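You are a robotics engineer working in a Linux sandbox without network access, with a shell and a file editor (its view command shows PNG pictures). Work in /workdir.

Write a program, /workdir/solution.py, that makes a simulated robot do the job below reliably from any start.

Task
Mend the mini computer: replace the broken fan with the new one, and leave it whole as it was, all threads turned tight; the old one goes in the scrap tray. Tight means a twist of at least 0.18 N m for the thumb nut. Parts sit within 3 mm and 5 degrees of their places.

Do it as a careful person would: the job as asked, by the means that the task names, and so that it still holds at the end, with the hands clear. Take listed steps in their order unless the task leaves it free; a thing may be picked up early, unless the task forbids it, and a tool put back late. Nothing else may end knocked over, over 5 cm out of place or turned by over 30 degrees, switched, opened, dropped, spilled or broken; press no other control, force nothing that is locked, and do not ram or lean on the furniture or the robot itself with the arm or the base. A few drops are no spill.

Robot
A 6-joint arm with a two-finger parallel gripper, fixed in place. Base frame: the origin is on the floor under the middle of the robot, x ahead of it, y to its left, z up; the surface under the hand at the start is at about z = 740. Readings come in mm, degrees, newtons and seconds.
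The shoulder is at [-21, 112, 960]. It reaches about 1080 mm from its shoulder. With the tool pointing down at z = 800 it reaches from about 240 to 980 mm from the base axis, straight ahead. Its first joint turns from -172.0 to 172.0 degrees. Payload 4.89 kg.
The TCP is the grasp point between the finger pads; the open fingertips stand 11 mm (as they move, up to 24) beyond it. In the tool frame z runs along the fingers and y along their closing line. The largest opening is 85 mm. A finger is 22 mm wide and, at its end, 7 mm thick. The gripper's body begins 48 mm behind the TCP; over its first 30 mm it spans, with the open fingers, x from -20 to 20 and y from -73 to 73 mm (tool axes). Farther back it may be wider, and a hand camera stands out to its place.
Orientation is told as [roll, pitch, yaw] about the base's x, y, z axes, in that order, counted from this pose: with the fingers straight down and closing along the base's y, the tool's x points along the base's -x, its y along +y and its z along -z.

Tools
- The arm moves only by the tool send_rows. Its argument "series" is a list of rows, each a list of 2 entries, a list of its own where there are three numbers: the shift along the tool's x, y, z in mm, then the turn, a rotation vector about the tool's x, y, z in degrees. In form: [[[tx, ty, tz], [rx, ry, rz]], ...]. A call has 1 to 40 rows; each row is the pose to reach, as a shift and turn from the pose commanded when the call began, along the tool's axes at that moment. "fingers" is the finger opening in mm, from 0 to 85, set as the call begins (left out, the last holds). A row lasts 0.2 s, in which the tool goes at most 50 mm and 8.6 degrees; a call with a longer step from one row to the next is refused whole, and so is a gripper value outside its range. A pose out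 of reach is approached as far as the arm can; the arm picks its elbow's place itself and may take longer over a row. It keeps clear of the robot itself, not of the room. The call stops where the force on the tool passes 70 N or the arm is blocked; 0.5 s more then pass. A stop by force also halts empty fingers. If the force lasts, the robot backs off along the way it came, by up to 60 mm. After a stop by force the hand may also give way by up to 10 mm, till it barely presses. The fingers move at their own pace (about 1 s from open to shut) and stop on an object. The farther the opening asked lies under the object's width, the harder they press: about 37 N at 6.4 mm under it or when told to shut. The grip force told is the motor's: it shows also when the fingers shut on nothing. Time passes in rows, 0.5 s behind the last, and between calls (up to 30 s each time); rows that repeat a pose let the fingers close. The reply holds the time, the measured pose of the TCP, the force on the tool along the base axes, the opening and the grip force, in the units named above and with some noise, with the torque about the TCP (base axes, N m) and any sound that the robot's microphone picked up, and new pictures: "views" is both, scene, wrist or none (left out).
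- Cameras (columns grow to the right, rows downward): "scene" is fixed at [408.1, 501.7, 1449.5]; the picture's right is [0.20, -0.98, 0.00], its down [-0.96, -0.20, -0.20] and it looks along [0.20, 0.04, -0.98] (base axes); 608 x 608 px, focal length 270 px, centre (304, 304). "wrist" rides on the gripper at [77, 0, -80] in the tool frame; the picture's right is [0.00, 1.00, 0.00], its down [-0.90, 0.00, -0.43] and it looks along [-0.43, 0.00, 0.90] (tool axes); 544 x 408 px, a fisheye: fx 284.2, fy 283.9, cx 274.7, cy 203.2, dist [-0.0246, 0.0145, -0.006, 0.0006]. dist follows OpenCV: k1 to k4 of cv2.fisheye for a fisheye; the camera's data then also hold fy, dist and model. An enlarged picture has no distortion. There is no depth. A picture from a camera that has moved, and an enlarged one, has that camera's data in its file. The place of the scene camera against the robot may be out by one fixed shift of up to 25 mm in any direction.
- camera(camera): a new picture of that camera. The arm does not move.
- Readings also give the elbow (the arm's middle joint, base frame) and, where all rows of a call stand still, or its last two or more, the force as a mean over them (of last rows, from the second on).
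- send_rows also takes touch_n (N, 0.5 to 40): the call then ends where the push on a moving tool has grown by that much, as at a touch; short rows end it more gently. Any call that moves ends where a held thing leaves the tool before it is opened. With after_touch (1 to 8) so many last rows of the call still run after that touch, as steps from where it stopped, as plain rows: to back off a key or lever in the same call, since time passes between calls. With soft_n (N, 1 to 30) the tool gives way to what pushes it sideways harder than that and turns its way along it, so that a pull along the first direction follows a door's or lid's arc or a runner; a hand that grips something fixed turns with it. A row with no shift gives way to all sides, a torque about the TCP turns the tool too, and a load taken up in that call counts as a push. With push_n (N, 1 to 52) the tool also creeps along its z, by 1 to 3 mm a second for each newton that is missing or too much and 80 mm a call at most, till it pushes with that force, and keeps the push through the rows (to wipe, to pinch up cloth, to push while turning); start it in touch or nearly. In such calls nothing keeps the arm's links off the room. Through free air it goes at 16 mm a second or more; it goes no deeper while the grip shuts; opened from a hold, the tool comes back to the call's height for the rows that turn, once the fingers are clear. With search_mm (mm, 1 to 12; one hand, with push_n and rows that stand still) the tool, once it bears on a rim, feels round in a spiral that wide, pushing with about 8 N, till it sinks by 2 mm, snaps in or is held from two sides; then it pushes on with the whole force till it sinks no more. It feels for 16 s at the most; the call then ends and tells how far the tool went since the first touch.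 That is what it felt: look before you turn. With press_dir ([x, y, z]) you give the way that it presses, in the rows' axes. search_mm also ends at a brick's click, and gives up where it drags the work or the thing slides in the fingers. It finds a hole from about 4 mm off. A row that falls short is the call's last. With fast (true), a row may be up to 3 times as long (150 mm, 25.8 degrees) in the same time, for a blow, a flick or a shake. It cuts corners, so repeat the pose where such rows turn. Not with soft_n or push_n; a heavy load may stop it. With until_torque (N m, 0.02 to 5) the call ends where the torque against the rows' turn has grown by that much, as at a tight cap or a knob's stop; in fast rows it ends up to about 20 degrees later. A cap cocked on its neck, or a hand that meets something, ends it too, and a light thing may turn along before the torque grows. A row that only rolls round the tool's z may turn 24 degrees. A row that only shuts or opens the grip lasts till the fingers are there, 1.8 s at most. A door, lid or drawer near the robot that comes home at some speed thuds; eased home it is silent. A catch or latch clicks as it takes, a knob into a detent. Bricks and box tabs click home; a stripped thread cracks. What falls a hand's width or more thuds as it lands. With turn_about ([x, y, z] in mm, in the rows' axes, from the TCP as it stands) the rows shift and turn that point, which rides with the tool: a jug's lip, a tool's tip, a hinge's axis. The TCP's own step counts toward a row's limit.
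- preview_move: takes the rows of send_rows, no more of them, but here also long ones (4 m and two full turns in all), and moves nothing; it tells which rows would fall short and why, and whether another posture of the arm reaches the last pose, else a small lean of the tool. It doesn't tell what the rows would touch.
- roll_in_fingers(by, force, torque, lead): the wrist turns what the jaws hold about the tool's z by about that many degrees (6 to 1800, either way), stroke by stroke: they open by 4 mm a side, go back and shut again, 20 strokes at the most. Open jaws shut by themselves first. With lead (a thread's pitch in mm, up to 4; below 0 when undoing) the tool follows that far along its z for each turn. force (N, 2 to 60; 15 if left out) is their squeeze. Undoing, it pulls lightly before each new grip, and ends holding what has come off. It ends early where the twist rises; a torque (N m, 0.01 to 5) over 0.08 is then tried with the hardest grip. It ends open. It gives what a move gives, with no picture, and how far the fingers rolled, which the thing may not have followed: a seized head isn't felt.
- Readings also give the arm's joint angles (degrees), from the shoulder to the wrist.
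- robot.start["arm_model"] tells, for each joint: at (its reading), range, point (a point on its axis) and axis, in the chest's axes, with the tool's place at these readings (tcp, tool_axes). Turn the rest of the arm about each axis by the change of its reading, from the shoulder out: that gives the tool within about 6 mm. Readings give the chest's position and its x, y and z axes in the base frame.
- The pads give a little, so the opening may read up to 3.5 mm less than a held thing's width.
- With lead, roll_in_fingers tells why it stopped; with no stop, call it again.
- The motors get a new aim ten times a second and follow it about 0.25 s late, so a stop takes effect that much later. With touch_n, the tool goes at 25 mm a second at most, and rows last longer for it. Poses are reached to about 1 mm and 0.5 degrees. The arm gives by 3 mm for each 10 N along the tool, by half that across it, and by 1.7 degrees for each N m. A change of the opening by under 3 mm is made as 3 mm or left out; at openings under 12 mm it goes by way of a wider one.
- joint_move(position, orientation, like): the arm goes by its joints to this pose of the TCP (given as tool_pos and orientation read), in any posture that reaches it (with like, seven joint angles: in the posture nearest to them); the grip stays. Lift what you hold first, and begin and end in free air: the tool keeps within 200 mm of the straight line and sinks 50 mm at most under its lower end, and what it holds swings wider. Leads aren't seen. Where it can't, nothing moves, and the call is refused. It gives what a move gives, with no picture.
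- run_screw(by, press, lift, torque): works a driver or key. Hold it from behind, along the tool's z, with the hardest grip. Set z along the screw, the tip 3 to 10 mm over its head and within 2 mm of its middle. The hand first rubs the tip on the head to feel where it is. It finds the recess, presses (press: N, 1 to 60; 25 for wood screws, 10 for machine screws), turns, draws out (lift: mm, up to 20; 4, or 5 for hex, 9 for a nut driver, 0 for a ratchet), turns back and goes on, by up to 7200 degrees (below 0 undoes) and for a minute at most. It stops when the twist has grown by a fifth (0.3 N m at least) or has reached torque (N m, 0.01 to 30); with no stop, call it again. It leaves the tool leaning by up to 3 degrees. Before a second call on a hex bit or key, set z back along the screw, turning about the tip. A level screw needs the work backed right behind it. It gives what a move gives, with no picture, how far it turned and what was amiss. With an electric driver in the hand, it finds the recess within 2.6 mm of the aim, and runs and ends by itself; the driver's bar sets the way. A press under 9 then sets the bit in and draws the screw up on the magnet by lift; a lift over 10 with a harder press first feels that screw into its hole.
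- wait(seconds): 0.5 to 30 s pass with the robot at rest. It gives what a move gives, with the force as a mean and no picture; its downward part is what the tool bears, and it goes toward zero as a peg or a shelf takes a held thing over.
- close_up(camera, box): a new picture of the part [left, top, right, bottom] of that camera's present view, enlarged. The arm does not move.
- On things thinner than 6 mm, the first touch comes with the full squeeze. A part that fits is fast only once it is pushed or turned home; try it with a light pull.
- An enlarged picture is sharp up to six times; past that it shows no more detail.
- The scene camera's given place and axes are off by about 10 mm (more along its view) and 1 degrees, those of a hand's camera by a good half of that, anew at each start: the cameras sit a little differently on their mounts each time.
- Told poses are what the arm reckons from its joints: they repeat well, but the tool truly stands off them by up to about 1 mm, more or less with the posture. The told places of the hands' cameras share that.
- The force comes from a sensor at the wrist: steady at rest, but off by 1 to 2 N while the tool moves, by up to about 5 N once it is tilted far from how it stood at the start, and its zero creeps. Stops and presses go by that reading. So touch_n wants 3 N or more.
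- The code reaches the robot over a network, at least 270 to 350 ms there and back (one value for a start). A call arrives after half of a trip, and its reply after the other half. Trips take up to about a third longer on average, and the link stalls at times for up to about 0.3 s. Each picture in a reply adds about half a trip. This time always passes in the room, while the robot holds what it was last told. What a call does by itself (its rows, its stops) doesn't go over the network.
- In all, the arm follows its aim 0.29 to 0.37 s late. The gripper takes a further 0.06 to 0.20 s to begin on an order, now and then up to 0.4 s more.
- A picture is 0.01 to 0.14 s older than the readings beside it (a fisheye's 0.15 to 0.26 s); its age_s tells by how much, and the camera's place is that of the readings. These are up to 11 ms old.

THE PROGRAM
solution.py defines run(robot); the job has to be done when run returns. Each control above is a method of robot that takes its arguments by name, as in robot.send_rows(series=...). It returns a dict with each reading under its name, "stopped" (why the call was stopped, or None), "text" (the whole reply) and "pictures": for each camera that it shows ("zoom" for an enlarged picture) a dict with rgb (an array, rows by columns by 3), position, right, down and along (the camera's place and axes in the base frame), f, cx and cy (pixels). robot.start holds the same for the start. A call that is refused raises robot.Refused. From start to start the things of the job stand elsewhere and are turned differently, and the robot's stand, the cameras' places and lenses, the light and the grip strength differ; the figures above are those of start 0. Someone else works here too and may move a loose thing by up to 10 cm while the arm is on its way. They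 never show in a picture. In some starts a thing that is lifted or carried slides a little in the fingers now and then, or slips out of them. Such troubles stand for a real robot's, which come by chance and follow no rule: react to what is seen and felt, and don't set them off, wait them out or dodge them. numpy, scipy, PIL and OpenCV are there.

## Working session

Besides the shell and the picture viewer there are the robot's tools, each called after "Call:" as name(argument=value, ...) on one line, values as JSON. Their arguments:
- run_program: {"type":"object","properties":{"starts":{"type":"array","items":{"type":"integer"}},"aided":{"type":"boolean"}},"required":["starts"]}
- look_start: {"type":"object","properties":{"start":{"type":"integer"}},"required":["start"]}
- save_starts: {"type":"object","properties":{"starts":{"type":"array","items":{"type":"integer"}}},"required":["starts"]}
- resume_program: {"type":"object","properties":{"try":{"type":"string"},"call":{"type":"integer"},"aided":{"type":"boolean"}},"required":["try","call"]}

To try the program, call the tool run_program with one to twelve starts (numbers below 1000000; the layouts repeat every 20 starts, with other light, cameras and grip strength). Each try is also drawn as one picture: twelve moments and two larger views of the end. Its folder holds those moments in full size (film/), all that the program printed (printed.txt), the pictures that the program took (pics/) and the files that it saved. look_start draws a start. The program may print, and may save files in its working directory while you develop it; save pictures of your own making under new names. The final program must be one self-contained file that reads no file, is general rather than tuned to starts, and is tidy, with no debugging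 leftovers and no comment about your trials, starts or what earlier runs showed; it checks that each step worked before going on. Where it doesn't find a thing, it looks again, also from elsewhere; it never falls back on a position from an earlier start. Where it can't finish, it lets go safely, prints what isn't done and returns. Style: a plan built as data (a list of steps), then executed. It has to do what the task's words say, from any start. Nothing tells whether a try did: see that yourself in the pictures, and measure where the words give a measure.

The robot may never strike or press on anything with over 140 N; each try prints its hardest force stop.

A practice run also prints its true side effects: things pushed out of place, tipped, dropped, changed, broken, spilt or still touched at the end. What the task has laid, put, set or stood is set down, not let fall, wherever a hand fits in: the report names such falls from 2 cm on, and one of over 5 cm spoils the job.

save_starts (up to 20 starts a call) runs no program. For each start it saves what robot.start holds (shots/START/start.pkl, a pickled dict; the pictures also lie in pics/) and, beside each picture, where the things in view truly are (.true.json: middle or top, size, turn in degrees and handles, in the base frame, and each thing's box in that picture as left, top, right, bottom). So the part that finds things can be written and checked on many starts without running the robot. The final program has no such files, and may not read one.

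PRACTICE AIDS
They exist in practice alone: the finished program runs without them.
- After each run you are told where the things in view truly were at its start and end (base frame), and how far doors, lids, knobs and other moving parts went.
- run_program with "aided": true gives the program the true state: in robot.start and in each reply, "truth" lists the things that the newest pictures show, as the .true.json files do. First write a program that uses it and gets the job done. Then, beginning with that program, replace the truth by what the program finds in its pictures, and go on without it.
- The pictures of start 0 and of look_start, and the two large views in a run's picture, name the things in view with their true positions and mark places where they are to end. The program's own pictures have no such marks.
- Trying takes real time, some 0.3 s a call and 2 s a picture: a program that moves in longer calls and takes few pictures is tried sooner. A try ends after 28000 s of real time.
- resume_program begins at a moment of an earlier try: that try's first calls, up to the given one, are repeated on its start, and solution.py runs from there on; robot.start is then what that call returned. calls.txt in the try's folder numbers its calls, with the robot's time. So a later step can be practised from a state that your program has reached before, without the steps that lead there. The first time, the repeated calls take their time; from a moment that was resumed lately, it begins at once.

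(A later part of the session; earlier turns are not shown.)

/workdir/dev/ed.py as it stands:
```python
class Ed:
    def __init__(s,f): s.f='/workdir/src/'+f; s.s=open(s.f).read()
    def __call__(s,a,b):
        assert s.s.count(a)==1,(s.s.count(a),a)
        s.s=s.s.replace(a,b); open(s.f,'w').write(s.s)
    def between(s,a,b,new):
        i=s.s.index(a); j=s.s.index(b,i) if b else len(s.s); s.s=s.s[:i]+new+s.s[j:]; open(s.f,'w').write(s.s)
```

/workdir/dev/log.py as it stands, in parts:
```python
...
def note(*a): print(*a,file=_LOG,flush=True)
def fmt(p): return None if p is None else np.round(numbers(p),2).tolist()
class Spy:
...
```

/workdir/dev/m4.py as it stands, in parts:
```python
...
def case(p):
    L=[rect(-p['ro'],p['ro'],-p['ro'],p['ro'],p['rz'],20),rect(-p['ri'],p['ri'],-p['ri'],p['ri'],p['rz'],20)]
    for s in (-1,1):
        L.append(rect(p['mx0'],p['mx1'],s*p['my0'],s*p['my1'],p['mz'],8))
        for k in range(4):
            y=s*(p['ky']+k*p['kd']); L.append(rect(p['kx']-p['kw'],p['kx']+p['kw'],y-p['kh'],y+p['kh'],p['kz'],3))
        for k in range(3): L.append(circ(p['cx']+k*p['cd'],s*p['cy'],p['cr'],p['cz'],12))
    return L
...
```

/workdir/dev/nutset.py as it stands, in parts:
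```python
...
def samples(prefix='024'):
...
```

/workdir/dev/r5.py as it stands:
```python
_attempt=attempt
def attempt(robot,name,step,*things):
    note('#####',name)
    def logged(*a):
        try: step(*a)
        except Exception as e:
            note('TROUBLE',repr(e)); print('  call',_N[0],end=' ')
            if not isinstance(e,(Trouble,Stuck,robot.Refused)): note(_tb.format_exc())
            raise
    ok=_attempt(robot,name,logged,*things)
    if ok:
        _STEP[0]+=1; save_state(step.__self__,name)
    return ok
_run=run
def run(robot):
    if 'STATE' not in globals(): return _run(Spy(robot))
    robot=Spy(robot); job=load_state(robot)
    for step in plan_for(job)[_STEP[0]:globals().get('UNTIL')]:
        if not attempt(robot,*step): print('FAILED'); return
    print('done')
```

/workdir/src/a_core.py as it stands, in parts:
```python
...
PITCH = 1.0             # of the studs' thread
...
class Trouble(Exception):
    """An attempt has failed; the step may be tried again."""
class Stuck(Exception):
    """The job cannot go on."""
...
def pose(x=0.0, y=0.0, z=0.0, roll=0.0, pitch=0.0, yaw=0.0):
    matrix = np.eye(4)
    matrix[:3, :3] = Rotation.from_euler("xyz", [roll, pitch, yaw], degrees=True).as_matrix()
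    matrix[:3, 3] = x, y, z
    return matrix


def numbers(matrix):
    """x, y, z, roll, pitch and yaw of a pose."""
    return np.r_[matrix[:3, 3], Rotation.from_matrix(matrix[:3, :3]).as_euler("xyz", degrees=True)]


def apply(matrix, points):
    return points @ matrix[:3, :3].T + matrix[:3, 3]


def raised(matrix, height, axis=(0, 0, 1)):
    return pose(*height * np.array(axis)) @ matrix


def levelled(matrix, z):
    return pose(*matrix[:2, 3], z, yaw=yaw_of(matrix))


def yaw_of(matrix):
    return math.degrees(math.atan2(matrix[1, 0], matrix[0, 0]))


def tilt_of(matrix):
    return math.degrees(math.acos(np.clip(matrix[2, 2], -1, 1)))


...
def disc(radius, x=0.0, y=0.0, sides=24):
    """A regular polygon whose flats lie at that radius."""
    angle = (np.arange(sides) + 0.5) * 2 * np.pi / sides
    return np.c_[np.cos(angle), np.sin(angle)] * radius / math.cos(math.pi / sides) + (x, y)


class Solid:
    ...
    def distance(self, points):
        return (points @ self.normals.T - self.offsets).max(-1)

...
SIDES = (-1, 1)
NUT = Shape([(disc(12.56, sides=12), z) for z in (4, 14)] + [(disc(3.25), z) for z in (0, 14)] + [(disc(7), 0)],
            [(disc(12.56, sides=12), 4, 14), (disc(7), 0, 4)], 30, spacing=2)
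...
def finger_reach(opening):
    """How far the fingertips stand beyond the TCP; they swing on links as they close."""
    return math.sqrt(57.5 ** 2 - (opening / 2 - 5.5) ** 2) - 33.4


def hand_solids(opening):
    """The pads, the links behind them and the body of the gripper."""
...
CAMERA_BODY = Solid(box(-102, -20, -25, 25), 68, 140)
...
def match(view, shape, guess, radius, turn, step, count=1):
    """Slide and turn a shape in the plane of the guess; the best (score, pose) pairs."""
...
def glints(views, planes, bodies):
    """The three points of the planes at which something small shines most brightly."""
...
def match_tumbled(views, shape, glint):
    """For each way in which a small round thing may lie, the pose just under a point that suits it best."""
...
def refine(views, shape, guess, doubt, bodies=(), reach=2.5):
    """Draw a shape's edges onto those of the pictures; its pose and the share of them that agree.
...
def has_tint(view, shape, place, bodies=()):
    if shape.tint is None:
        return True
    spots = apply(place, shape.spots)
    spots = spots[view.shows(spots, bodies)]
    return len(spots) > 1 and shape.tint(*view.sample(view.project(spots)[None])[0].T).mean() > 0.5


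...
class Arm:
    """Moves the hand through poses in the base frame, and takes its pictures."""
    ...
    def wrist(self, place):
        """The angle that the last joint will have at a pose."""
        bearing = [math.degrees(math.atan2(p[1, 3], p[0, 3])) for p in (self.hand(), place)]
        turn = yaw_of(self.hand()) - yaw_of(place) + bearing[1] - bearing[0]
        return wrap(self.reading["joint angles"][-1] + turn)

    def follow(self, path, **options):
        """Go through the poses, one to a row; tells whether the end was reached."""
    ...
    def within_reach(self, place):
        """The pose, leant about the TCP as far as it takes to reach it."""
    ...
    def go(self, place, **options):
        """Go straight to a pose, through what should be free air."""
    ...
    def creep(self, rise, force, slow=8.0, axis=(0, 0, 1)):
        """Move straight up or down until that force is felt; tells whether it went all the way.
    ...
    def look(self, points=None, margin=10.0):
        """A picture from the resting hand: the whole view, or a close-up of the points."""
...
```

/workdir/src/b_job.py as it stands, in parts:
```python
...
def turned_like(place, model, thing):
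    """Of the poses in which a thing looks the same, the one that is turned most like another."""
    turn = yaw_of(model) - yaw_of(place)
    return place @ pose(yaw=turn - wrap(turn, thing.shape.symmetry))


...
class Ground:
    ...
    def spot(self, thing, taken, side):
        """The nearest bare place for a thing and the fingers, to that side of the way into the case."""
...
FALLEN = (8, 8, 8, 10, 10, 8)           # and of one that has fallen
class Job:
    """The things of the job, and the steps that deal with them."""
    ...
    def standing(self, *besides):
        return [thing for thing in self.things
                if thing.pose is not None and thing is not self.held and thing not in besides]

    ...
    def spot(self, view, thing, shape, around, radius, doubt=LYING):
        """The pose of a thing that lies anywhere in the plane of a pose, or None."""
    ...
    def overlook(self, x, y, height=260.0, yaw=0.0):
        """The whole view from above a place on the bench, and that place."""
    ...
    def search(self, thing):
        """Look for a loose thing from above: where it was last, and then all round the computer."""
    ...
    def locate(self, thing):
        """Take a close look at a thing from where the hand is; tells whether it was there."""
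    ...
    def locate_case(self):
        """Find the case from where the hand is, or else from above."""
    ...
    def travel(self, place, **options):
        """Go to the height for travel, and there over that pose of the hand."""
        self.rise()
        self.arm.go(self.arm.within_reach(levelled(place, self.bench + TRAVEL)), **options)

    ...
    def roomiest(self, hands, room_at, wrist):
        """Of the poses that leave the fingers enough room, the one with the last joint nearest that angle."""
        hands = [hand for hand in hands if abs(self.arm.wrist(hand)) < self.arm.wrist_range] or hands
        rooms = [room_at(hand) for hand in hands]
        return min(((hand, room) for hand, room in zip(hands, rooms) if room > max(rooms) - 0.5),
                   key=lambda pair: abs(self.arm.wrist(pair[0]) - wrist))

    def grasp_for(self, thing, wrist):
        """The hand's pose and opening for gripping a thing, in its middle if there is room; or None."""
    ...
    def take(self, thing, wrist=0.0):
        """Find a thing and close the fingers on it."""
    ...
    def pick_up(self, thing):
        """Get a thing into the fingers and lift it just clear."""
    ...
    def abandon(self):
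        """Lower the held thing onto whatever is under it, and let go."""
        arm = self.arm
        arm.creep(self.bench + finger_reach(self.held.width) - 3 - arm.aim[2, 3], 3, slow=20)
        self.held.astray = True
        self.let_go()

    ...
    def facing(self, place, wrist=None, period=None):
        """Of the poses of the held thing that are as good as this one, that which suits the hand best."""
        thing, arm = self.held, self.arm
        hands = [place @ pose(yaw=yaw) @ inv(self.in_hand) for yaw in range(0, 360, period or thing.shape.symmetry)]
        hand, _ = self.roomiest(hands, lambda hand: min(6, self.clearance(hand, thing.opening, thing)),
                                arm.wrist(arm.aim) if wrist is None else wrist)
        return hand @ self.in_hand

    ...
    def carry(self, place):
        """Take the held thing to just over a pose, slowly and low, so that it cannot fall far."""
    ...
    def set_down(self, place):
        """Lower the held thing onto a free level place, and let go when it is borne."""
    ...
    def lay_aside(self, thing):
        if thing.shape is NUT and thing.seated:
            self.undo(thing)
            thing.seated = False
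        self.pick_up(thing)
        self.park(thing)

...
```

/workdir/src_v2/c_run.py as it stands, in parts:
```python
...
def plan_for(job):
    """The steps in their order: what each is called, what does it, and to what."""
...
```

```bash
cd /workdir && python3 - <<'EOF'
import sys; sys.path.insert(0,'dev')
from ed import Ed
e=Ed('a_core.py')
e("""ATTEMPTS = 8
""","""LEAN = 38.0             # of the hand, at the most, to take a nut that has tumbled and to tip it back
ATTEMPTS = 10
""")
e("""        self.turns = 0.0                    # by which a nut stands undone
""","""        self.turns = 0.0                    # by which a nut stands undone

    def tumbled(self):
        \"\"\"Whether it is a nut that lies on its rim or upside down.\"\"\"
        return self.shape is NUT and tilt_of(self.pose) > 45

    def approach(self):
        \"\"\"The side from which the fingers come.\"\"\"
        return np.array([0, 0, 1]) if self.tumbled() else self.pose[:3, 2]

    def grasps(self):
        \"\"\"Lists of poses of the hand that grip it equally well, the best list first.\"\"\"
        reach, tilt = finger_reach(self.width), tilt_of(self.pose)
        yaws = range(0, 360, min(180, self.shape.symmetry))
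        if self.tumbled():
            for lean, shift in itertools.product((np.clip(tilt - 90, 0, LEAN), 0), (0, 9, -9)):
                hands = [self.pose @ pose(*RIM, pitch=s * (tilt - lean), yaw=yaw) @ pose(s * shift, 0, reach - 2)
                         for yaw in yaws for s in SIDES]
                yield [hand for hand in hands if tilt_of(hand) < 45 and abs(hand[2, 1]) < 0.27]
            return
        shifts = dict.fromkeys(share * self.grip_range for share in (0, 0.5, -0.5, 1, -1))
        for higher, upright, shift in itertools.product((0, 3), (0, 0.5, 1) if tilt > 10 else [0], shifts):
            hands = [self.pose @ pose(yaw=yaw) @ pose(shift, 0, self.grip_height + reach + higher) for yaw in yaws]
            yield [hand @ pose(pitch=-upright * numbers(hand)[4]) for hand in hands]
""")
e("""SIDES = (-1, 1)
""","""SIDES = (-1, 1)
RIM = np.array([0, 0, 9.0])     # the middle of a nut's rim
""")
e=Ed('b_job.py')
e.between("    def clearance(self","    def hovering",'''    def distance(self, points, *besides):
        """The least distance from the points to the things that stand about."""
        return min(solid.distance(apply(inv(thing.pose), points)).min()
                   for thing in self.standing(*besides) for solid in thing.shape.solids)

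    def clearance(self, hand, opening, *besides):
        """The room between the hand at that pose and the things that stand about."""
        solids = [*hand_solids(opening), CAMERA_BODY]
        tips = apply(hand, np.concatenate([solid.corners for solid in solids]))
        rims = apply(inv(hand), np.concatenate([apply(thing.pose, np.r_[thing.shape.points, thing.shape.corners])
                                                for thing in self.standing(*besides)]))
        return min(30.0 if tips[:, 2].min() > self.bench + 1 else -5.0, self.distance(tips, *besides),
                   *(solid.distance(rims).min() for solid in solids))

''')
e("""            if thing is not self.case and place[0, 3] > self.case.pose[0, 3] + 150:
                continue                    # the leaflet behind the mat shows the parts
""","""            if thing is not self.case and self.has_lookalikes(place):
                continue
""")
e("""    def in_tray(self, thing):""","""    def has_lookalikes(self, place):
        \"\"\"Whether a place is in the case, or behind the mat, where a leaflet shows the parts.\"\"\"
        x, y = (place - self.case.pose)[:2, 3]
        return x > 150 or max(abs(x), abs(y)) < 85

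    def in_tray(self, thing):""")
e("""                thing.pose, thing.astray = place if last is None else turned_like(place, last, thing), False
                return
""","""                thing.pose = place if last is None else turned_like(place, last, thing)
                thing.astray = thing.shape is NUT       # one view does not tell which way up it is
                return
""")
e.between("    def find_astray(self","    def locate(self",'''    def leanings(self, part):
        """Views of a fallen part from two sides at a time, each pair with poses in which it may lie."""
        shape, last = part.shape, part.pose
        guesses = [levelled(last, z) @ pose(roll=roll, pitch=pitch)
                   for z in np.arange(self.bench, last[2, 3] + 12, 10)
                   for roll in range(-40, 41, 20) for pitch in range(-36, 37, 9)]
        guesses = [guess for guess in guesses if apply(guess, shape.corners)[:, 2].min() > self.bench - 8]
        for yaws in ((0, 70), (-70, 130)):
            views = [self.overlook(*last[:2, 3], 130, yaw)[0] for yaw in yaws]
            matches = [match(view, shape, guess, 70, 45, max(1.0, shape.radius / 35))[0]
                       for view in views for guess in guesses]
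            yield views, [place for _, place in sorted(matches, key=lambda pair: -pair[0])[:30]]

    def tumbles(self, nut):
        """Close-ups of a fallen nut from three sides, and poses in which it may lie at each glint in turn."""
        views, (x, y, z) = [], nut.pose[:3, 3]
        for yaw in (0, -70, 130):
            self.overlook(x, y, 130, yaw)
            views.append(self.arm.look(np.array([(x, y, self.bench + 15)]), 60))
        planes = [pose(x, y, level) for level in np.arange(self.bench + 12, max(z, self.bench + 8) + 16, 4)]
        for glint in glints(views, planes, self.bodies(nut)):
            yield views, match_tumbled(views, NUT, glint)

    def find_astray(self, thing):
        """Find how a thing lies that has fallen or been left askew."""
        shape, bodies, best = thing.shape, self.bodies(thing), (0.56, None)
        for views, guesses in self.tumbles(thing) if shape is NUT else self.leanings(thing):
            for place in guesses:
                for reach in (4, 2) if shape is NUT else (8, 3):
                    place, agreement = refine(views, shape, place, FALLEN, bodies, reach)
                if agreement > best[0] and any(has_tint(view, shape, place, bodies) for view in views):
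                    best = agreement, place
            if best[0] > 0.7:
                break
        if best[1] is None:
            self.search(thing)
            raise Trouble(f"the {thing.name} did not lie where it was lost")
        flat = np.abs(apply(best[1], shape.corners[shape.corners[:, 2] == 0])[:, 2] - self.bench).max() < 2.5
        thing.pose, thing.astray = levelled(best[1], self.bench) if flat else best[1], False
        x, y, z = (thing.pose - self.case.pose @ thing.seat)[:3, 3] if shape is NUT else (9, 9, 0)
        if math.hypot(x, y) < 2.5 and tilt_of(thing.pose) < 8:
            thing.seated, thing.turns = True, z / PITCH
            raise Trouble(f"the {thing.name} has fallen onto its stud")

''')
e.between("    def grasp_for(self","    def take(self",'''    def grasp_for(self, thing, wrist):
        """The hand's pose and opening for the best grip on a thing that there is room for; or None."""
        for hands, opening in itertools.product(thing.grasps(), (thing.opening, thing.width + 5)):
            def room_at(hand):
                return min(3, self.clearance(hand, thing.width, thing),
                           *(self.clearance(raised(hand, back, thing.approach()), opening, thing)
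                             for back in (0, 12, 26)))

            hand, room = self.roomiest([self.arm.within_reach(hand) for hand in hands], room_at, wrist)
            if room > 0.8:
                return hand, opening
        return None

    def make_room(self, thing):
        """Draw a thing away from what stands beside it, with the shut fingers on its top."""
        arm, points = self.arm, apply(thing.pose, thing.shape.points)
        middle = points.mean(0)

        def room_after(shift):
            upper = points[points[:, 2] > middle[2]]
            if min(self.distance(upper + share * shift, thing) for share in (0.4, 1)) < -0.7:
                return -np.inf
            return max(self.clearance(raised(pose(*shift) @ hand, 4), thing.opening, thing)
                       for hand in next(thing.grasps()))

        shift = max((np.array([x, y, 0]) for x, y in disc(25, sides=12)), key=room_after)
        above = pose(*middle + (0, 0, finger_reach(4) + 26))
        self.travel(above, fingers=4)
        arm.go(arm.within_reach(above))
        if not arm.creep(-28, 3, slow=20):
            arm.follow([raised(arm.aim, -1.5)])
            arm.follow([pose(*share * shift) @ arm.aim for share in np.arange(1, 7) / 6], touch_n=6)
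            thing.pose = pose(*shift / 2) @ thing.pose
        thing.astray = True
        raise Trouble(f"the {thing.name} had no room for the fingers round it")

    def tip_over(self, nut):
        """Carry a tumbled nut to a free place, lean it towards upright, and let it topple."""
        arm, lying = self.arm, inv(self.arm.hand()) @ nut.pose
        middle, lean = apply(lying, RIM), -math.copysign(LEAN, lying[0, 2])
        self.held, self.in_hand = nut, pose(*middle - (0, 0, 14))     # as if it hung upright and as low
        place = levelled(self.free_place(nut), self.bench + 16)
        hand, _ = self.roomiest([place @ pose(pitch=lean, yaw=yaw) @ pose(*-middle) for yaw in range(0, 360, 15)],
                                lambda hand: min(8, self.clearance(hand, nut.opening)), 0)
        self.carry(hand @ self.in_hand)
        self.abandon()
        raise Trouble(f"the {nut.name} had to be tipped over")

''')
e("""        if not self.locate(thing):
            if thing.seated:
                self.locate_case()""","""        thing.astray = thing.tumbled()
        if not (thing.tumbled() or self.locate(thing)):
            if thing.seated:
                self.locate_case()""")
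e("above = raised(grasp, 26, thing.pose[:3, 2])","above = raised(grasp, 26, thing.approach())")
e("axis=thing.pose[:3, 2]))","axis=thing.approach()))")
e("""        turn = round(yaw_of(inv(thing.pose) @ grasp) / 30) * 30
""","""        if thing.tumbled():
            self.tip_over(thing)
        turn = round(yaw_of(inv(thing.pose) @ grasp) / 30) * 30
""")
e.between("    def park(self","    # -- the steps",'''    def free_place(self, thing):
        """A place for a thing away from the tray, which leaves the nearer ones to what comes off later."""
        side = -np.sign((inv(self.case.pose) @ self.tray.pose)[1, 3])
        coming = [part for part in self.covers if part.seated]
        for side, parts in ((side, coming), (side, []), (-side, [])):
            taken = [(other, other.pose) for other in self.standing() if not other.seated]
            for part in (*parts, thing):
                place = self.ground.spot(part, taken, side)
                if place is None:
                    break
                taken.append((part, place))
            else:
                return levelled(place, self.bench)
        raise Stuck(f"there is no room on the bench for the {thing.name}")

    def park(self, thing):
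        self.set_down(self.facing(self.free_place(thing), 0, min(180, thing.shape.symmetry)))

''')
EOF
python3 dev/build.py; awk 'length>120' solution.py; cat dev/astray_off.py
```

```text
1428 lines
import sys,re; sys.path.insert(0,'/workdir/dev')
import off; from off import *
from multiprocessing import Pool
cv2.setNumThreads(1)
def one(run):
    out=[]; V=views(run); true={}; pend=None
    for l in open(f'/workdir/runs/{run}/log.txt'):
        m=re.match(r' +true (.*) \((.*)\) (\S+) (\S+)',l)
        if m: true[m[1].split()[-1] if 'fan' not in m[1] else m[1]]=(eval(m[2]),m[3],m[4])
        m=re.match(r'===== astray (.*) state (\d+)',l)
        if m: pend=(m[1],int(m[2]))
        if l.startswith('ASTRAY'):
            name,n=pend; d=state(run,n); j=job(); j.bench=d['bench']
            for t,(t.pose,t.seated,t.turns,t.astray) in zip(j.things,d['things']): pass
            th=next(t for t in j.things if t.name==name); q=[V[k] for k in sorted(V) if k>n]
            j.overlook=lambda *a:(q.pop(0),None); j.search=lambda t:None
            t0=time.process_time()
            try: j.find_astray(th)
            except Exception as e: out.append(f'{run} {n} {e!r}'); continue
            t=true.get(name.split()[-1] if 'fan' not in name else name); c=apply(th.pose,np.array([0,0,th.shape.height/2]))
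            out.append(f"{run} {n} {name[:8]} astray={th.astray} tilt {tilt_of(th.pose):.0f}/{t and t[2]} err {t and round(math.dist(c,t[0]),1)} cpu {time.process_time()-t0:.1f}")
    return out
runs=[r.split('/')[-1] for a in sys.argv[1:] for r in sorted(glob.glob(f'/workdir/runs/{a}_start*'))]
for o in Pool(os.cpu_count()).map(one,runs): print(*o,sep='\n')
```

```bash
cd /workdir && python3 - <<'EOF'
import sys; sys.path.insert(0,'dev')
from ed import Ed
e=Ed('b_job.py')
e("""        x, y, z = (thing.pose - self.case.pose @ thing.seat)[:3, 3] if shape is NUT else (9, 9, 0)
        if math.hypot(x, y) < 2.5 and tilt_of(thing.pose) < 8:
            thing.seated, thing.turns = True, z / PITCH
""","""        off_seat = (thing.pose - self.case.pose @ thing.seat)[:3, 3]
        if shape is NUT and norm(off_seat[:2]) < 2.5 and tilt_of(thing.pose) < 8:
            thing.seated, thing.turns = True, off_seat[2] / PITCH
""")
EOF
cat > dev/nutdrop2.py <<'EOF'

# ---- development: drop the nuts again and again, with the real recovery
import random as _rnd
_carry=Job.carry; _glide=Arm.glide; _JOB=[None]; _DROP=[False]
def carry(self,place):
    _JOB[0]=self; return _carry(self,place)
Job.carry=carry
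def glide(self,path,**k):
    job=_JOB[0]
    if k.get('touch_n')==3.5 and _DROP[0] and len(path)>15:
        _DROP[0]=False
        loc=[(inv(job.case.pose)@p)[:3,3] for p in path]
        over=[i for i,p in enumerate(loc) if np.abs(p[:2]).max()<106 and (p[0]<-4 or _rnd.random()<0.15)]
        n=_rnd.choice(over) if over else _rnd.randrange(len(path))
        if not _glide(self,path[:n+1],**k): return False
        note('DROP',job.held.name,'row',n,'of',len(path),fmt(inv(job.case.pose)@self.hand()@job.in_hand))
        self.follow([self.aim],fingers=job.held.width+6); self.follow([self.aim],fingers=job.held.width-10)
        return False
    return _glide(self,path,**k)
Arm.glide=glide
def _shuttle(self,nut):
    if nut.seated: return self.lay_aside(nut)
    self.pick_up(nut)
    if _DROP[0]: self.carry(self.facing(self.case.pose@nut.seat,0))
    self.park(nut)
Job.shuttle=_shuttle
def run(robot):
    robot=Spy(robot); job=Job(robot)
    for step in plan_for(job)[:4]: attempt(robot,*step)
    for nut in job.nuts:
        for k in range(3):
            _DROP[0]=True; _LINE.clear()
            ok=attempt(robot,'move',job.shuttle,nut)
            _print(_N[0],'ok' if ok else 'FAIL',*_LINE)
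            if not ok:
                attempt(robot,'give up',job.give_up); break
_print=print; _LINE=[]
def print(*a,**k):
    s=' '.join(map(str,a))
    if 'call' in s[:8]: return
    if 'slipped' not in s: _LINE.append(s.split('nut')[-1].strip()[:34]+'|')
_fa2=Job.find_astray
def find_astray(self,thing):
    try: _fa2(self,thing)
    finally: _LINE.append(f"@{_N[0]}{np.round((inv(self.case.pose)@thing.pose@pose(z=7))[:3,3]).astype(int).tolist()}t{tilt_of(thing.pose):.0f}".replace(' ',''))
Job.find_astray=find_astray
EOF
python3 dev/build.py dev/log.py dev/r5.py dev/nutdrop2.py
cat > /tmp/t13.py <<'EOF'
import sys; sys.path.insert(0,'/workdir/dev')
from nutset import *
for run,n,j,th,q,t in samples():
    if t['tilt']<30: continue
    qq=list(q); 
    vs=[q[1],q[5],q[7]]; j.overlook=lambda *a:None; j.arm.look=lambda *a:vs.pop(0); j.search=lambda t:None
    try: j.find_astray(th)
    except Trouble as e: print(run,n,t['tilt'],e); continue
    j.arm.reading['joint angles'][-1]=36
    t0=time.process_time(); g=j.grasp_for(th,0)
    print(run,n,t['tilt'],round(tilt_of(th.pose)),np.round((inv(j.case.pose)@th.pose@pose(z=7))[:3,3]),g and (fmt(g[0])[2:],g[1],np.round(apply(inv(g[0])@th.pose,RIM),1),round(j.arm.wrist(g[0]))),round(time.process_time()-t0,1),flush=True)
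EOF
timeout 570 python3 /tmp/t13.py
```

```text
1572 lines
024_start0 68 90 90 [-102.  -84.   12.] ([773.1, 8.02, 0.0, -3.87], 35, array([ -0. ,   0. , -21.7]), 11) 0.0
024_start0 411 90 90 [49. 45. 18.] None 0.2
024_start1 110 146 the right thumb nut did not lie where it was lost
024_start10 137 180 179 [-53. -67.  17.] None 2.4
024_start10 188 34 34 [-45.  69.  16.] None 1.1
024_start11 66 90 89 [-39. -68.  18.] None 0.1
024_start2 187 43 43 [-47. -72.  17.] None 1.2
024_start2 334 41 41 [-21.  67.  50.] ([805.73, -0.12, -20.26, 0.28], 35, array([  6.5,   0. , -17.5]), 22) 0.3
024_start3 275 90 90 [-102.   63.   12.] ([773.69, -8.08, -0.08, 1.76], 35, array([ -0. ,   0. , -21.7]), 18) 0.0
024_start5 139 180 179 [-51. -51.  17.] ([777.67, 0.09, -39.35, -5.09], 35, array([ -9. ,  -0. , -21.7]), 15) 0.6
024_start5 288 180 180 [-55.  30.  18.] ([777.83, -0.33, -38.59, 4.11], 35, array([ -9. ,  -0. , -21.7]), 12) 0.6
024_start7 209 43 42 [-77. -67.  21.] None 1.2
024_start8 63 90 90 [-101.  -68.   12.] ([773.55, 7.23, -0.06, -4.56], 35, array([  9. ,  -0. , -21.7]), 9) 0.1
024_start8 213 51 89 [-104.  -68.   12.] None 0.1
024_start9 165 180 180 [-125.  -68.    7.] ([767.07, -0.35, 38.18, 0.58], 35, array([  9. ,   0. , -21.7]), 14) 0.6
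024_start9 217 50 50 [-114.  -51.   11.] None 0.2
```

```bash
cd /workdir && python3 - <<'EOF'
import sys; sys.path.insert(0,'dev')
from ed import Ed
e=Ed('b_job.py')
e("""        above = pose(*middle + (0, 0, finger_reach(4) + 26))
        self.travel(above, fingers=4)
        arm.go(arm.within_reach(above))
        if not arm.creep(-28, 3, slow=20):
""","""        self.travel(pose(*middle), fingers=4)
        if not arm.creep(middle[2] + finger_reach(4) - 2 - arm.aim[2, 3], 3, slow=24):
""")
EOF
python3 dev/build.py dev/log.py dev/r5.py dev/nutdrop2.py
```

```text
1570 lines
```

Call:
run_program(starts=[0,1,2,3,4,5,6,7,8,9,10,11], aided=true)

```text
start 0: the program ran to its end; ended at 1645 s after 637 calls; force stops 0; side effects: none; picture: runs/025_start0/film.png
truly, at the start (base frame, mm): new fan middle [576.0, 429.0, 747.0], turned 66.0 degrees; drive caddy middle [638.0, 250.0, 783.0], turned -90.0 degrees; red brace middle [638.0, 250.0, 792.0], turned -90.0 degrees; blue air duct middle [661.0, 250.0, 767.0], turned -90.0 degrees; thumb nut middle [638.0, 318.0, 803.0], turned -90.0 degrees; thumb nut middle [638.0, 182.0, 803.0], turned -90.0 degrees; scrap tray top [708.0, 480.0, 744.0], turned -90.0 degrees; open computer case middle [638.0, 250.0, 772.0], turned -90.0 degrees; scrap tray middle [708.0, 480.0, 755.0], turned -90.0 degrees
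truly, at the end (base frame, mm): 
38| refine NUT [515.74, 298.87, 754.38| refine NUT [515.74, 298.87, 754.39| refine NUT [515.74, 298.87, 754.38| refine NUT [515.74, 298.87, 754.38| [515.74, 298.87, 754.38, -179.8, 0| @613[-122,49,7]t180 614 t1587.3 send_rows {'series': 6| err [0.15, -0.14, 0.26] [0.1, -0.0| 615 t1589.6 send_rows {'series': 6| err [0.03, -0.05, -0.04] [-0.1, 0.| 616 t1593.0 send_rows {'series': 8| err [0.53, -0.55, 0.46] [0.38, 0.0| 617 t1595.1 send_rows {'series': 5| err [0.43, -0.45, -0.3] [0.28, 0.0| 618 t1596.5 send_rows {'series': 2| err [0.73, 0.24, -0.4] [0.12, 0.1,| 619 t1598.0 send_rows {'series': 2| err [0.93, 0.72, -0.34] [0.07, 0.1| 620 t1600.6 send_rows {'series': 8| err [0.13, 0.02, 0.16] [0.07, 0.14| 621 t1603.1 send_rows {'series': 1| err [0.23, 0.12, 0.16] [0.07, 0.14| 622 t1605.7 send_rows {'series': 7| err [0.23, 0.22, -0.03] [0.07, 0.0| 623 t1608.1 send_rows {'series': 4| 624 tNone close_up {'camera': 'wri| (507.0, 297.0, 764.0) 29.0 143| refine NUT [508.4, 297.04, 748.21,| refine NUT [513.21, 296.76, 745.53| refine NUT [509.33, 297.3, 750.42,| refine NUT [510.56, 296.87, 746.71| refine NUT [509.51, 297.37, 756.58| refine NUT [506.52, 297.03, 749.99| refine NUT [513.05, 297.05, 755.82| refine NUT [511.27, 297.38, 745.36| refine NUT [514.98, 296.53, 743.66| refine NUT [511.62, 296.8, 746.88,| refine NUT [513.0, 296.58, 744.13,| refine NUT [516.18, 296.8, 748.69,| refine NUT [510.84, 296.93, 744.3,| refine NUT [513.27, 297.14, 755.8,| 625 t1611.1 send_rows {'series': 5| err [-0.2, 0.1, -1.21] [0.2, -0.5,| 626 t1613.5 send_rows {'series': 4| 627 tNone close_up {'camera': 'wri| (512.0, 295.0, 768.0) 26.0 176| refine NUT [513.27, 294.72, 757.96| 628 t1616.7 send_rows {'series': 7| err [0.2, 0.2, -0.6] [-0.0, 0.0, 0| 629 t1626.3 send_rows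 {'series': 4| err [-0.06, 0.25, -0.95] [0.21, 0.| 630 t1630.1 send_rows {'series': 1| 631 tNone close_up {'camera': 'wri| (559.0, 118.0, 785.0) 33.0 142| refine NUT [565.84, 119.48, 777.47| ')| .| 632 tNone close_up {'camera': 'wri| refine NUT [565.85, 119.49, 777.45| 633 t1634.8 send_rows {'series': 9| err [0.07, 0.33, -0.54] [0.21, -0.| 634 t1638.2 send_rows {'series': 1| 635 t1639.6 send_rows {'series': 1| err [0.17, 0.53, 0.0] [0.21, -0.14| 636 t1644.3 send_rows {'series': 1| err [-0.23, 0.23, -0.24] [0.21, -0| 637 tNone close_up {'camera': 'wri| (557.0, 118.0, 747.0) -15.0 178| refine NUT [557.68, 118.21, 740.04| refine NUT [557.68, 118.21, 740.04| refine NUT [567.42, 115.1, 740.04,| ===== move state 637 mount [-76.32|

start 1: the program ran to its end; ended at 1828 s after 710 calls; force stops 0; side effects: none; picture: runs/025_start1/film.png
truly, at the start (base frame, mm): new fan middle [576.0, 396.0, 747.0], turned -157.0 degrees; drive caddy middle [738.0, 250.0, 783.0], turned -90.0 degrees; red brace middle [738.0, 250.0, 792.0], turned -90.0 degrees; blue air duct middle [761.0, 250.0, 767.0], turned -90.0 degrees; thumb nut middle [738.0, 318.0, 803.0], turned -90.0 degrees; thumb nut middle [738.0, 182.0, 803.0], turned -90.0 degrees; scrap tray top [808.0, 480.0, 744.0], turned -90.0 degrees; open computer case middle [738.0, 250.0, 772.0], turned -90.0 degrees
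truly, at the end (base frame, mm): new fan middle [576.0, 396.0, 747.0], turned -157.0 degrees; drive caddy middle [740.0, 250.0, 783.0], turned -89.0 degrees; red brace middle [740.0, 250.0, 792.0], turned -89.0 degrees; blue air duct middle [762.0, 250.0, 767.0], turned -90.0 degrees; thumb nut middle [663.0, 320.0, 760.0], turned 69.0 degrees; thumb nut middle [695.0, 201.0, 756.0], turned 151.0 degrees; scrap tray top [808.0, 480.0, 744.0], turned -90.0 degrees; new display panel middle [728.0, -205.0, 765.0], turned 0.0 degrees; open computer case middle [739.0, 250.0, 772.0], turned -90.0 degrees
9,| [598.44, 389.44, 739.99, 0.0, 0.0,| @683[-140,141,7]t0 is not to be seen')| is not to be seen.| state 683 mount [-76.76, -4.94, 83| 684 t1762.6 send_rows {'series': 1| err [-0.64, 0.46, 2.21] [0.4, -0.2| 685 tNone camera {'camera': 'wrist| 686 tNone close_up {'camera': 'wri| 687 t1765.7 send_rows {'series': 4| err [-0.64, 0.56, 2.11] [0.4, 0.2,| 688 t1767.9 send_rows {'series': 6| err [-0.64, 0.78, 2.51] [0.4, 0.4,| 689 tNone camera {'camera': 'wrist| 690 tNone close_up {'camera': 'wri| 691 t1772.2 send_rows {'series': 9| err [0.06, 0.78, 3.01] [-0.2, -0.6| 692 t1774.5 send_rows {'series': 7| err [-0.88, 0.56, 2.11] [-0.5, -0.| 693 tNone camera {'camera': 'wrist| 694 tNone close_up {'camera': 'wri| 695 t1797.4 send_rows {'series': 6| err [-0.28, 0.26, 2.51] [0.3, -0.4| 696 t1799.8 send_rows {'series': 7| err [-0.34, 0.06, 2.01] [0.5, -0.3| 697 tNone camera {'camera': 'wrist| refine NUT [556.92, 401.46, 739.99| refine NUT [767.78, 432.05, 739.99| refine NUT [764.5, 456.08, 739.99,| refine NUT [570.03, 376.33, 739.99| refine NUT [761.09, 491.18, 739.99| 698 t1802.8 send_rows {'series': 6| err [-0.92, 0.03, 2.31] [0.5, -0.3| 699 tNone camera {'camera': 'wrist| refine NUT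 [589.34, 411.2, 739.99,| 700 t1806.9 send_rows {'series': 1| err [-0.32, 0.33, -0.39] [0.6, -0.| 701 tNone camera {'camera': 'wrist| refine NUT [649.05, 321.74, 739.99| refine NUT [648.42, 180.35, 739.99| 702 t1811.5 send_rows {'series': 1| err [-0.32, 0.44, 2.61] [0.2, -0.6| 703 tNone camera {'camera': 'wrist| refine NUT [594.18, 388.44, 739.99| refine NUT [591.99, 380.8, 739.99,| 704 t1814.3 send_rows {'series': 4| err [-0.32, 0.34, 2.91] [0.5, -0.4| 705 t1817.7 send_rows {'series': 1| err [-0.72, 0.03, 0.71] [0.4, 0.3,| 706 tNone camera {'camera': 'wrist| 707 t1822.2 send_rows {'series': 1| err [-0.92, 0.53, 2.31] [0.4, -0.2| 708 tNone camera {'camera': 'wrist| refine NUT [579.34, 414.92, 739.99| refine NUT [587.01, 412.73, 739.99| refine NUT [557.44, 399.59, 739.99| refine NUT [592.48, 382.07, 739.99| refine NUT [560.73, 407.26, 739.99| refine NUT [571.68, 413.83, 739.99| 709 t1827.2 send_rows {'series': 1| err [-0.52, 1.03, -1.79] [0.5, -0.| 710 tNone camera {'camera': 'wrist| refine NUT [288.74, -16.27, 739.99| refine NUT [288.63, 8.11, 739.99, | refine NUT [289.39, 33.6, 739.99, | refine NUT [288.28, -42.38, 739.99| refine NUT [591.34, 187.7, 739.99,| refine NUT [539.55, -102.57, 739.9| [598.44, 389.44, 739.99, 0.0, 0.0,| @710[-140,141,7]t0 is not to be seen')| is not to be seen.|

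start 2: the program ran to its end; ended at 978 s after 397 calls; force stops 0; side effects: none; picture: runs/025_start2/film.png
truly, at the start (base frame, mm): new fan middle [732.0, 200.0, 747.0], turned -163.0 degrees; drive caddy middle [688.0, 350.0, 783.0], turned -90.0 degrees; red brace middle [688.0, 350.0, 792.0], turned -90.0 degrees; blue air duct middle [711.0, 350.0, 767.0], turned -90.0 degrees; thumb nut middle [688.0, 418.0, 803.0], turned -90.0 degrees; thumb nut middle [688.0, 282.0, 803.0], turned -90.0 degrees; scrap tray top [530.0, 556.0, 744.0], turned 34.0 degrees; new display panel middle [678.0, -105.0, 765.0], turned 0.0 degrees
truly, at the end (base frame, mm): new fan middle [732.0, 200.0, 747.0], turned -163.0 degrees; drive caddy middle [688.0, 350.0, 783.0], turned -90.0 degrees; red brace middle [688.0, 350.0, 792.0], turned -90.0 degrees; blue air duct middle [711.0, 350.0, 767.0], turned -90.0 degrees; thumb nut middle [645.0, 390.0, 753.0], turned 113.0 degrees; thumb nut middle [611.0, 221.0, 747.0], turned 135.0 degrees; scrap tray top [530.0, 556.0, 744.0], turned 34.0 degrees; open computer case middle [688.0, 350.0, 772.0], turned -90.0 degrees; scrap tray middle [530.0, 556.0, 755.0], turned 34.0 degrees; mini computer leaflet middle [909.0, 294.0, 873.0], turned -88.0 degrees
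,| err [0.89, -0.23, 0.99] [0.4, -0.6| 375 t920.6 send_rows {'series': 31| 376 t921.8 send_rows {'series': 1,| err [0.99, -0.63, 1.5] [0.3, -0.6,| 377 t924.1 send_rows {'series': 6,| had no room for the fingers round | had no room for the fingers round | state 377 mount [-78.74, -0.95, 71| 378 t928.2 send_rows {'series': 15| err [0.51, -0.31, 1.19] [-0.2, -0.| 379 t930.2 send_rows {'series': 5,| err [0.07, -0.79, 0.49] [-0.1, -0.| 380 tNone camera {'camera': 'wrist| (645.0, 390.0, 753.0) 112.0 2| 381 tNone close_up {'camera': 'wri| 382 t933.3 send_rows {'series': 4,| err [0.07, -0.99, 0.59] [0.4, -0.3| 383 t935.6 send_rows {'series': 6,| err [-0.03, -0.18, 0.89] [0.6, -0.| 384 tNone camera {'camera': 'wrist| 385 tNone close_up {'camera': 'wri| 386 t939.6 send_rows {'series': 9,| err [0.37, -0.78, 0.99] [-0.6, 0.4| 387 t942.0 send_rows {'series': 7,| err [0.43, -0.89, 2.29] [-0.5, 0.6| 388 tNone camera {'camera': 'wrist| 389 tNone close_up {'camera': 'wri| refine NUT [644.47, 390.85, 746.74| refine NUT [644.48, 390.86, 746.74| refine NUT [644.46, 390.87, 746.73| refine NUT [644.48, 390.87, 746.74| refine NUT [644.42, 390.85, 746.73| refine NUT [644.48, 390.87, 746.74| refine NUT [644.41, 390.82, 746.73| refine NUT [644.48, 390.87, 746.74| refine NUT [644.42, 390.82, 746.73| refine NUT [644.48, 390.87, 746.74| refine NUT [644.48, 390.84, 746.75| refine NUT [644.48, 390.86, 746.74| refine NUT [644.5, 390.87, 746.75,| refine NUT [644.48, 390.86, 746.74| refine NUT [644.5, 390.87, 746.75,| refine NUT [644.48, 390.86, 746.74| refine NUT [644.55, 390.87, 746.75| refine NUT [644.47, 390.87, 746.73| refine NUT [644.6, 390.9, 746.75, | refine NUT [644.47, 390.86, 746.74| refine NUT [644.56, 390.89, 746.74| refine NUT [644.46, 390.86, 746.73| refine NUT [644.48, 390.88, 746.74| refine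 NUT [644.48, 390.86, 746.74| [644.48, 390.87, 746.74, -0.13, 1.| @389[-43,41,13]t2 390 t957.4 send_rows {'series': 6,| err [0.43, -0.59, 1.49] [-0.4, -0.| 391 t959.6 send_rows {'series': 6,| err [0.72, -0.37, 1.69] [0.0, -0.3| 392 tNone close_up {'camera': 'wri| refine NUT [644.1, 391.04, 747.28,| refine NUT [644.1, 391.04, 747.28,| refine NUT [658.68, 393.12, 748.28| 393 t963.1 send_rows {'series': 4,| err [0.85, -0.63, 1.69] [0.0, -0.3| 394 t969.6 send_rows {'series': 31| 395 t971.5 send_rows {'series': 1,| err [0.95, -1.03, 1.5] [-0.0, -0.7| 396 t973.7 send_rows {'series': 6,| err [0.95, -0.93, 1.2] [0.1, -0.8,| had no room for the fingers round | had no room for the fingers round |

start 3: the program ran to its end; ended at 1722 s after 708 calls; force stops 0; side effects: none; picture: runs/025_start3/film.png
truly, at the start (base frame, mm): new fan middle [650.0, 489.0, 747.0], turned 70.0 degrees; drive caddy middle [738.0, 300.0, 783.0], turned -90.0 degrees; red brace middle [738.0, 300.0, 792.0], turned -90.0 degrees; blue air duct middle [761.0, 300.0, 767.0], turned -90.0 degrees; thumb nut middle [738.0, 368.0, 803.0], turned -90.0 degrees; thumb nut middle [738.0, 232.0, 803.0], turned -90.0 degrees; scrap tray top [808.0, 530.0, 744.0], turned -90.0 degrees
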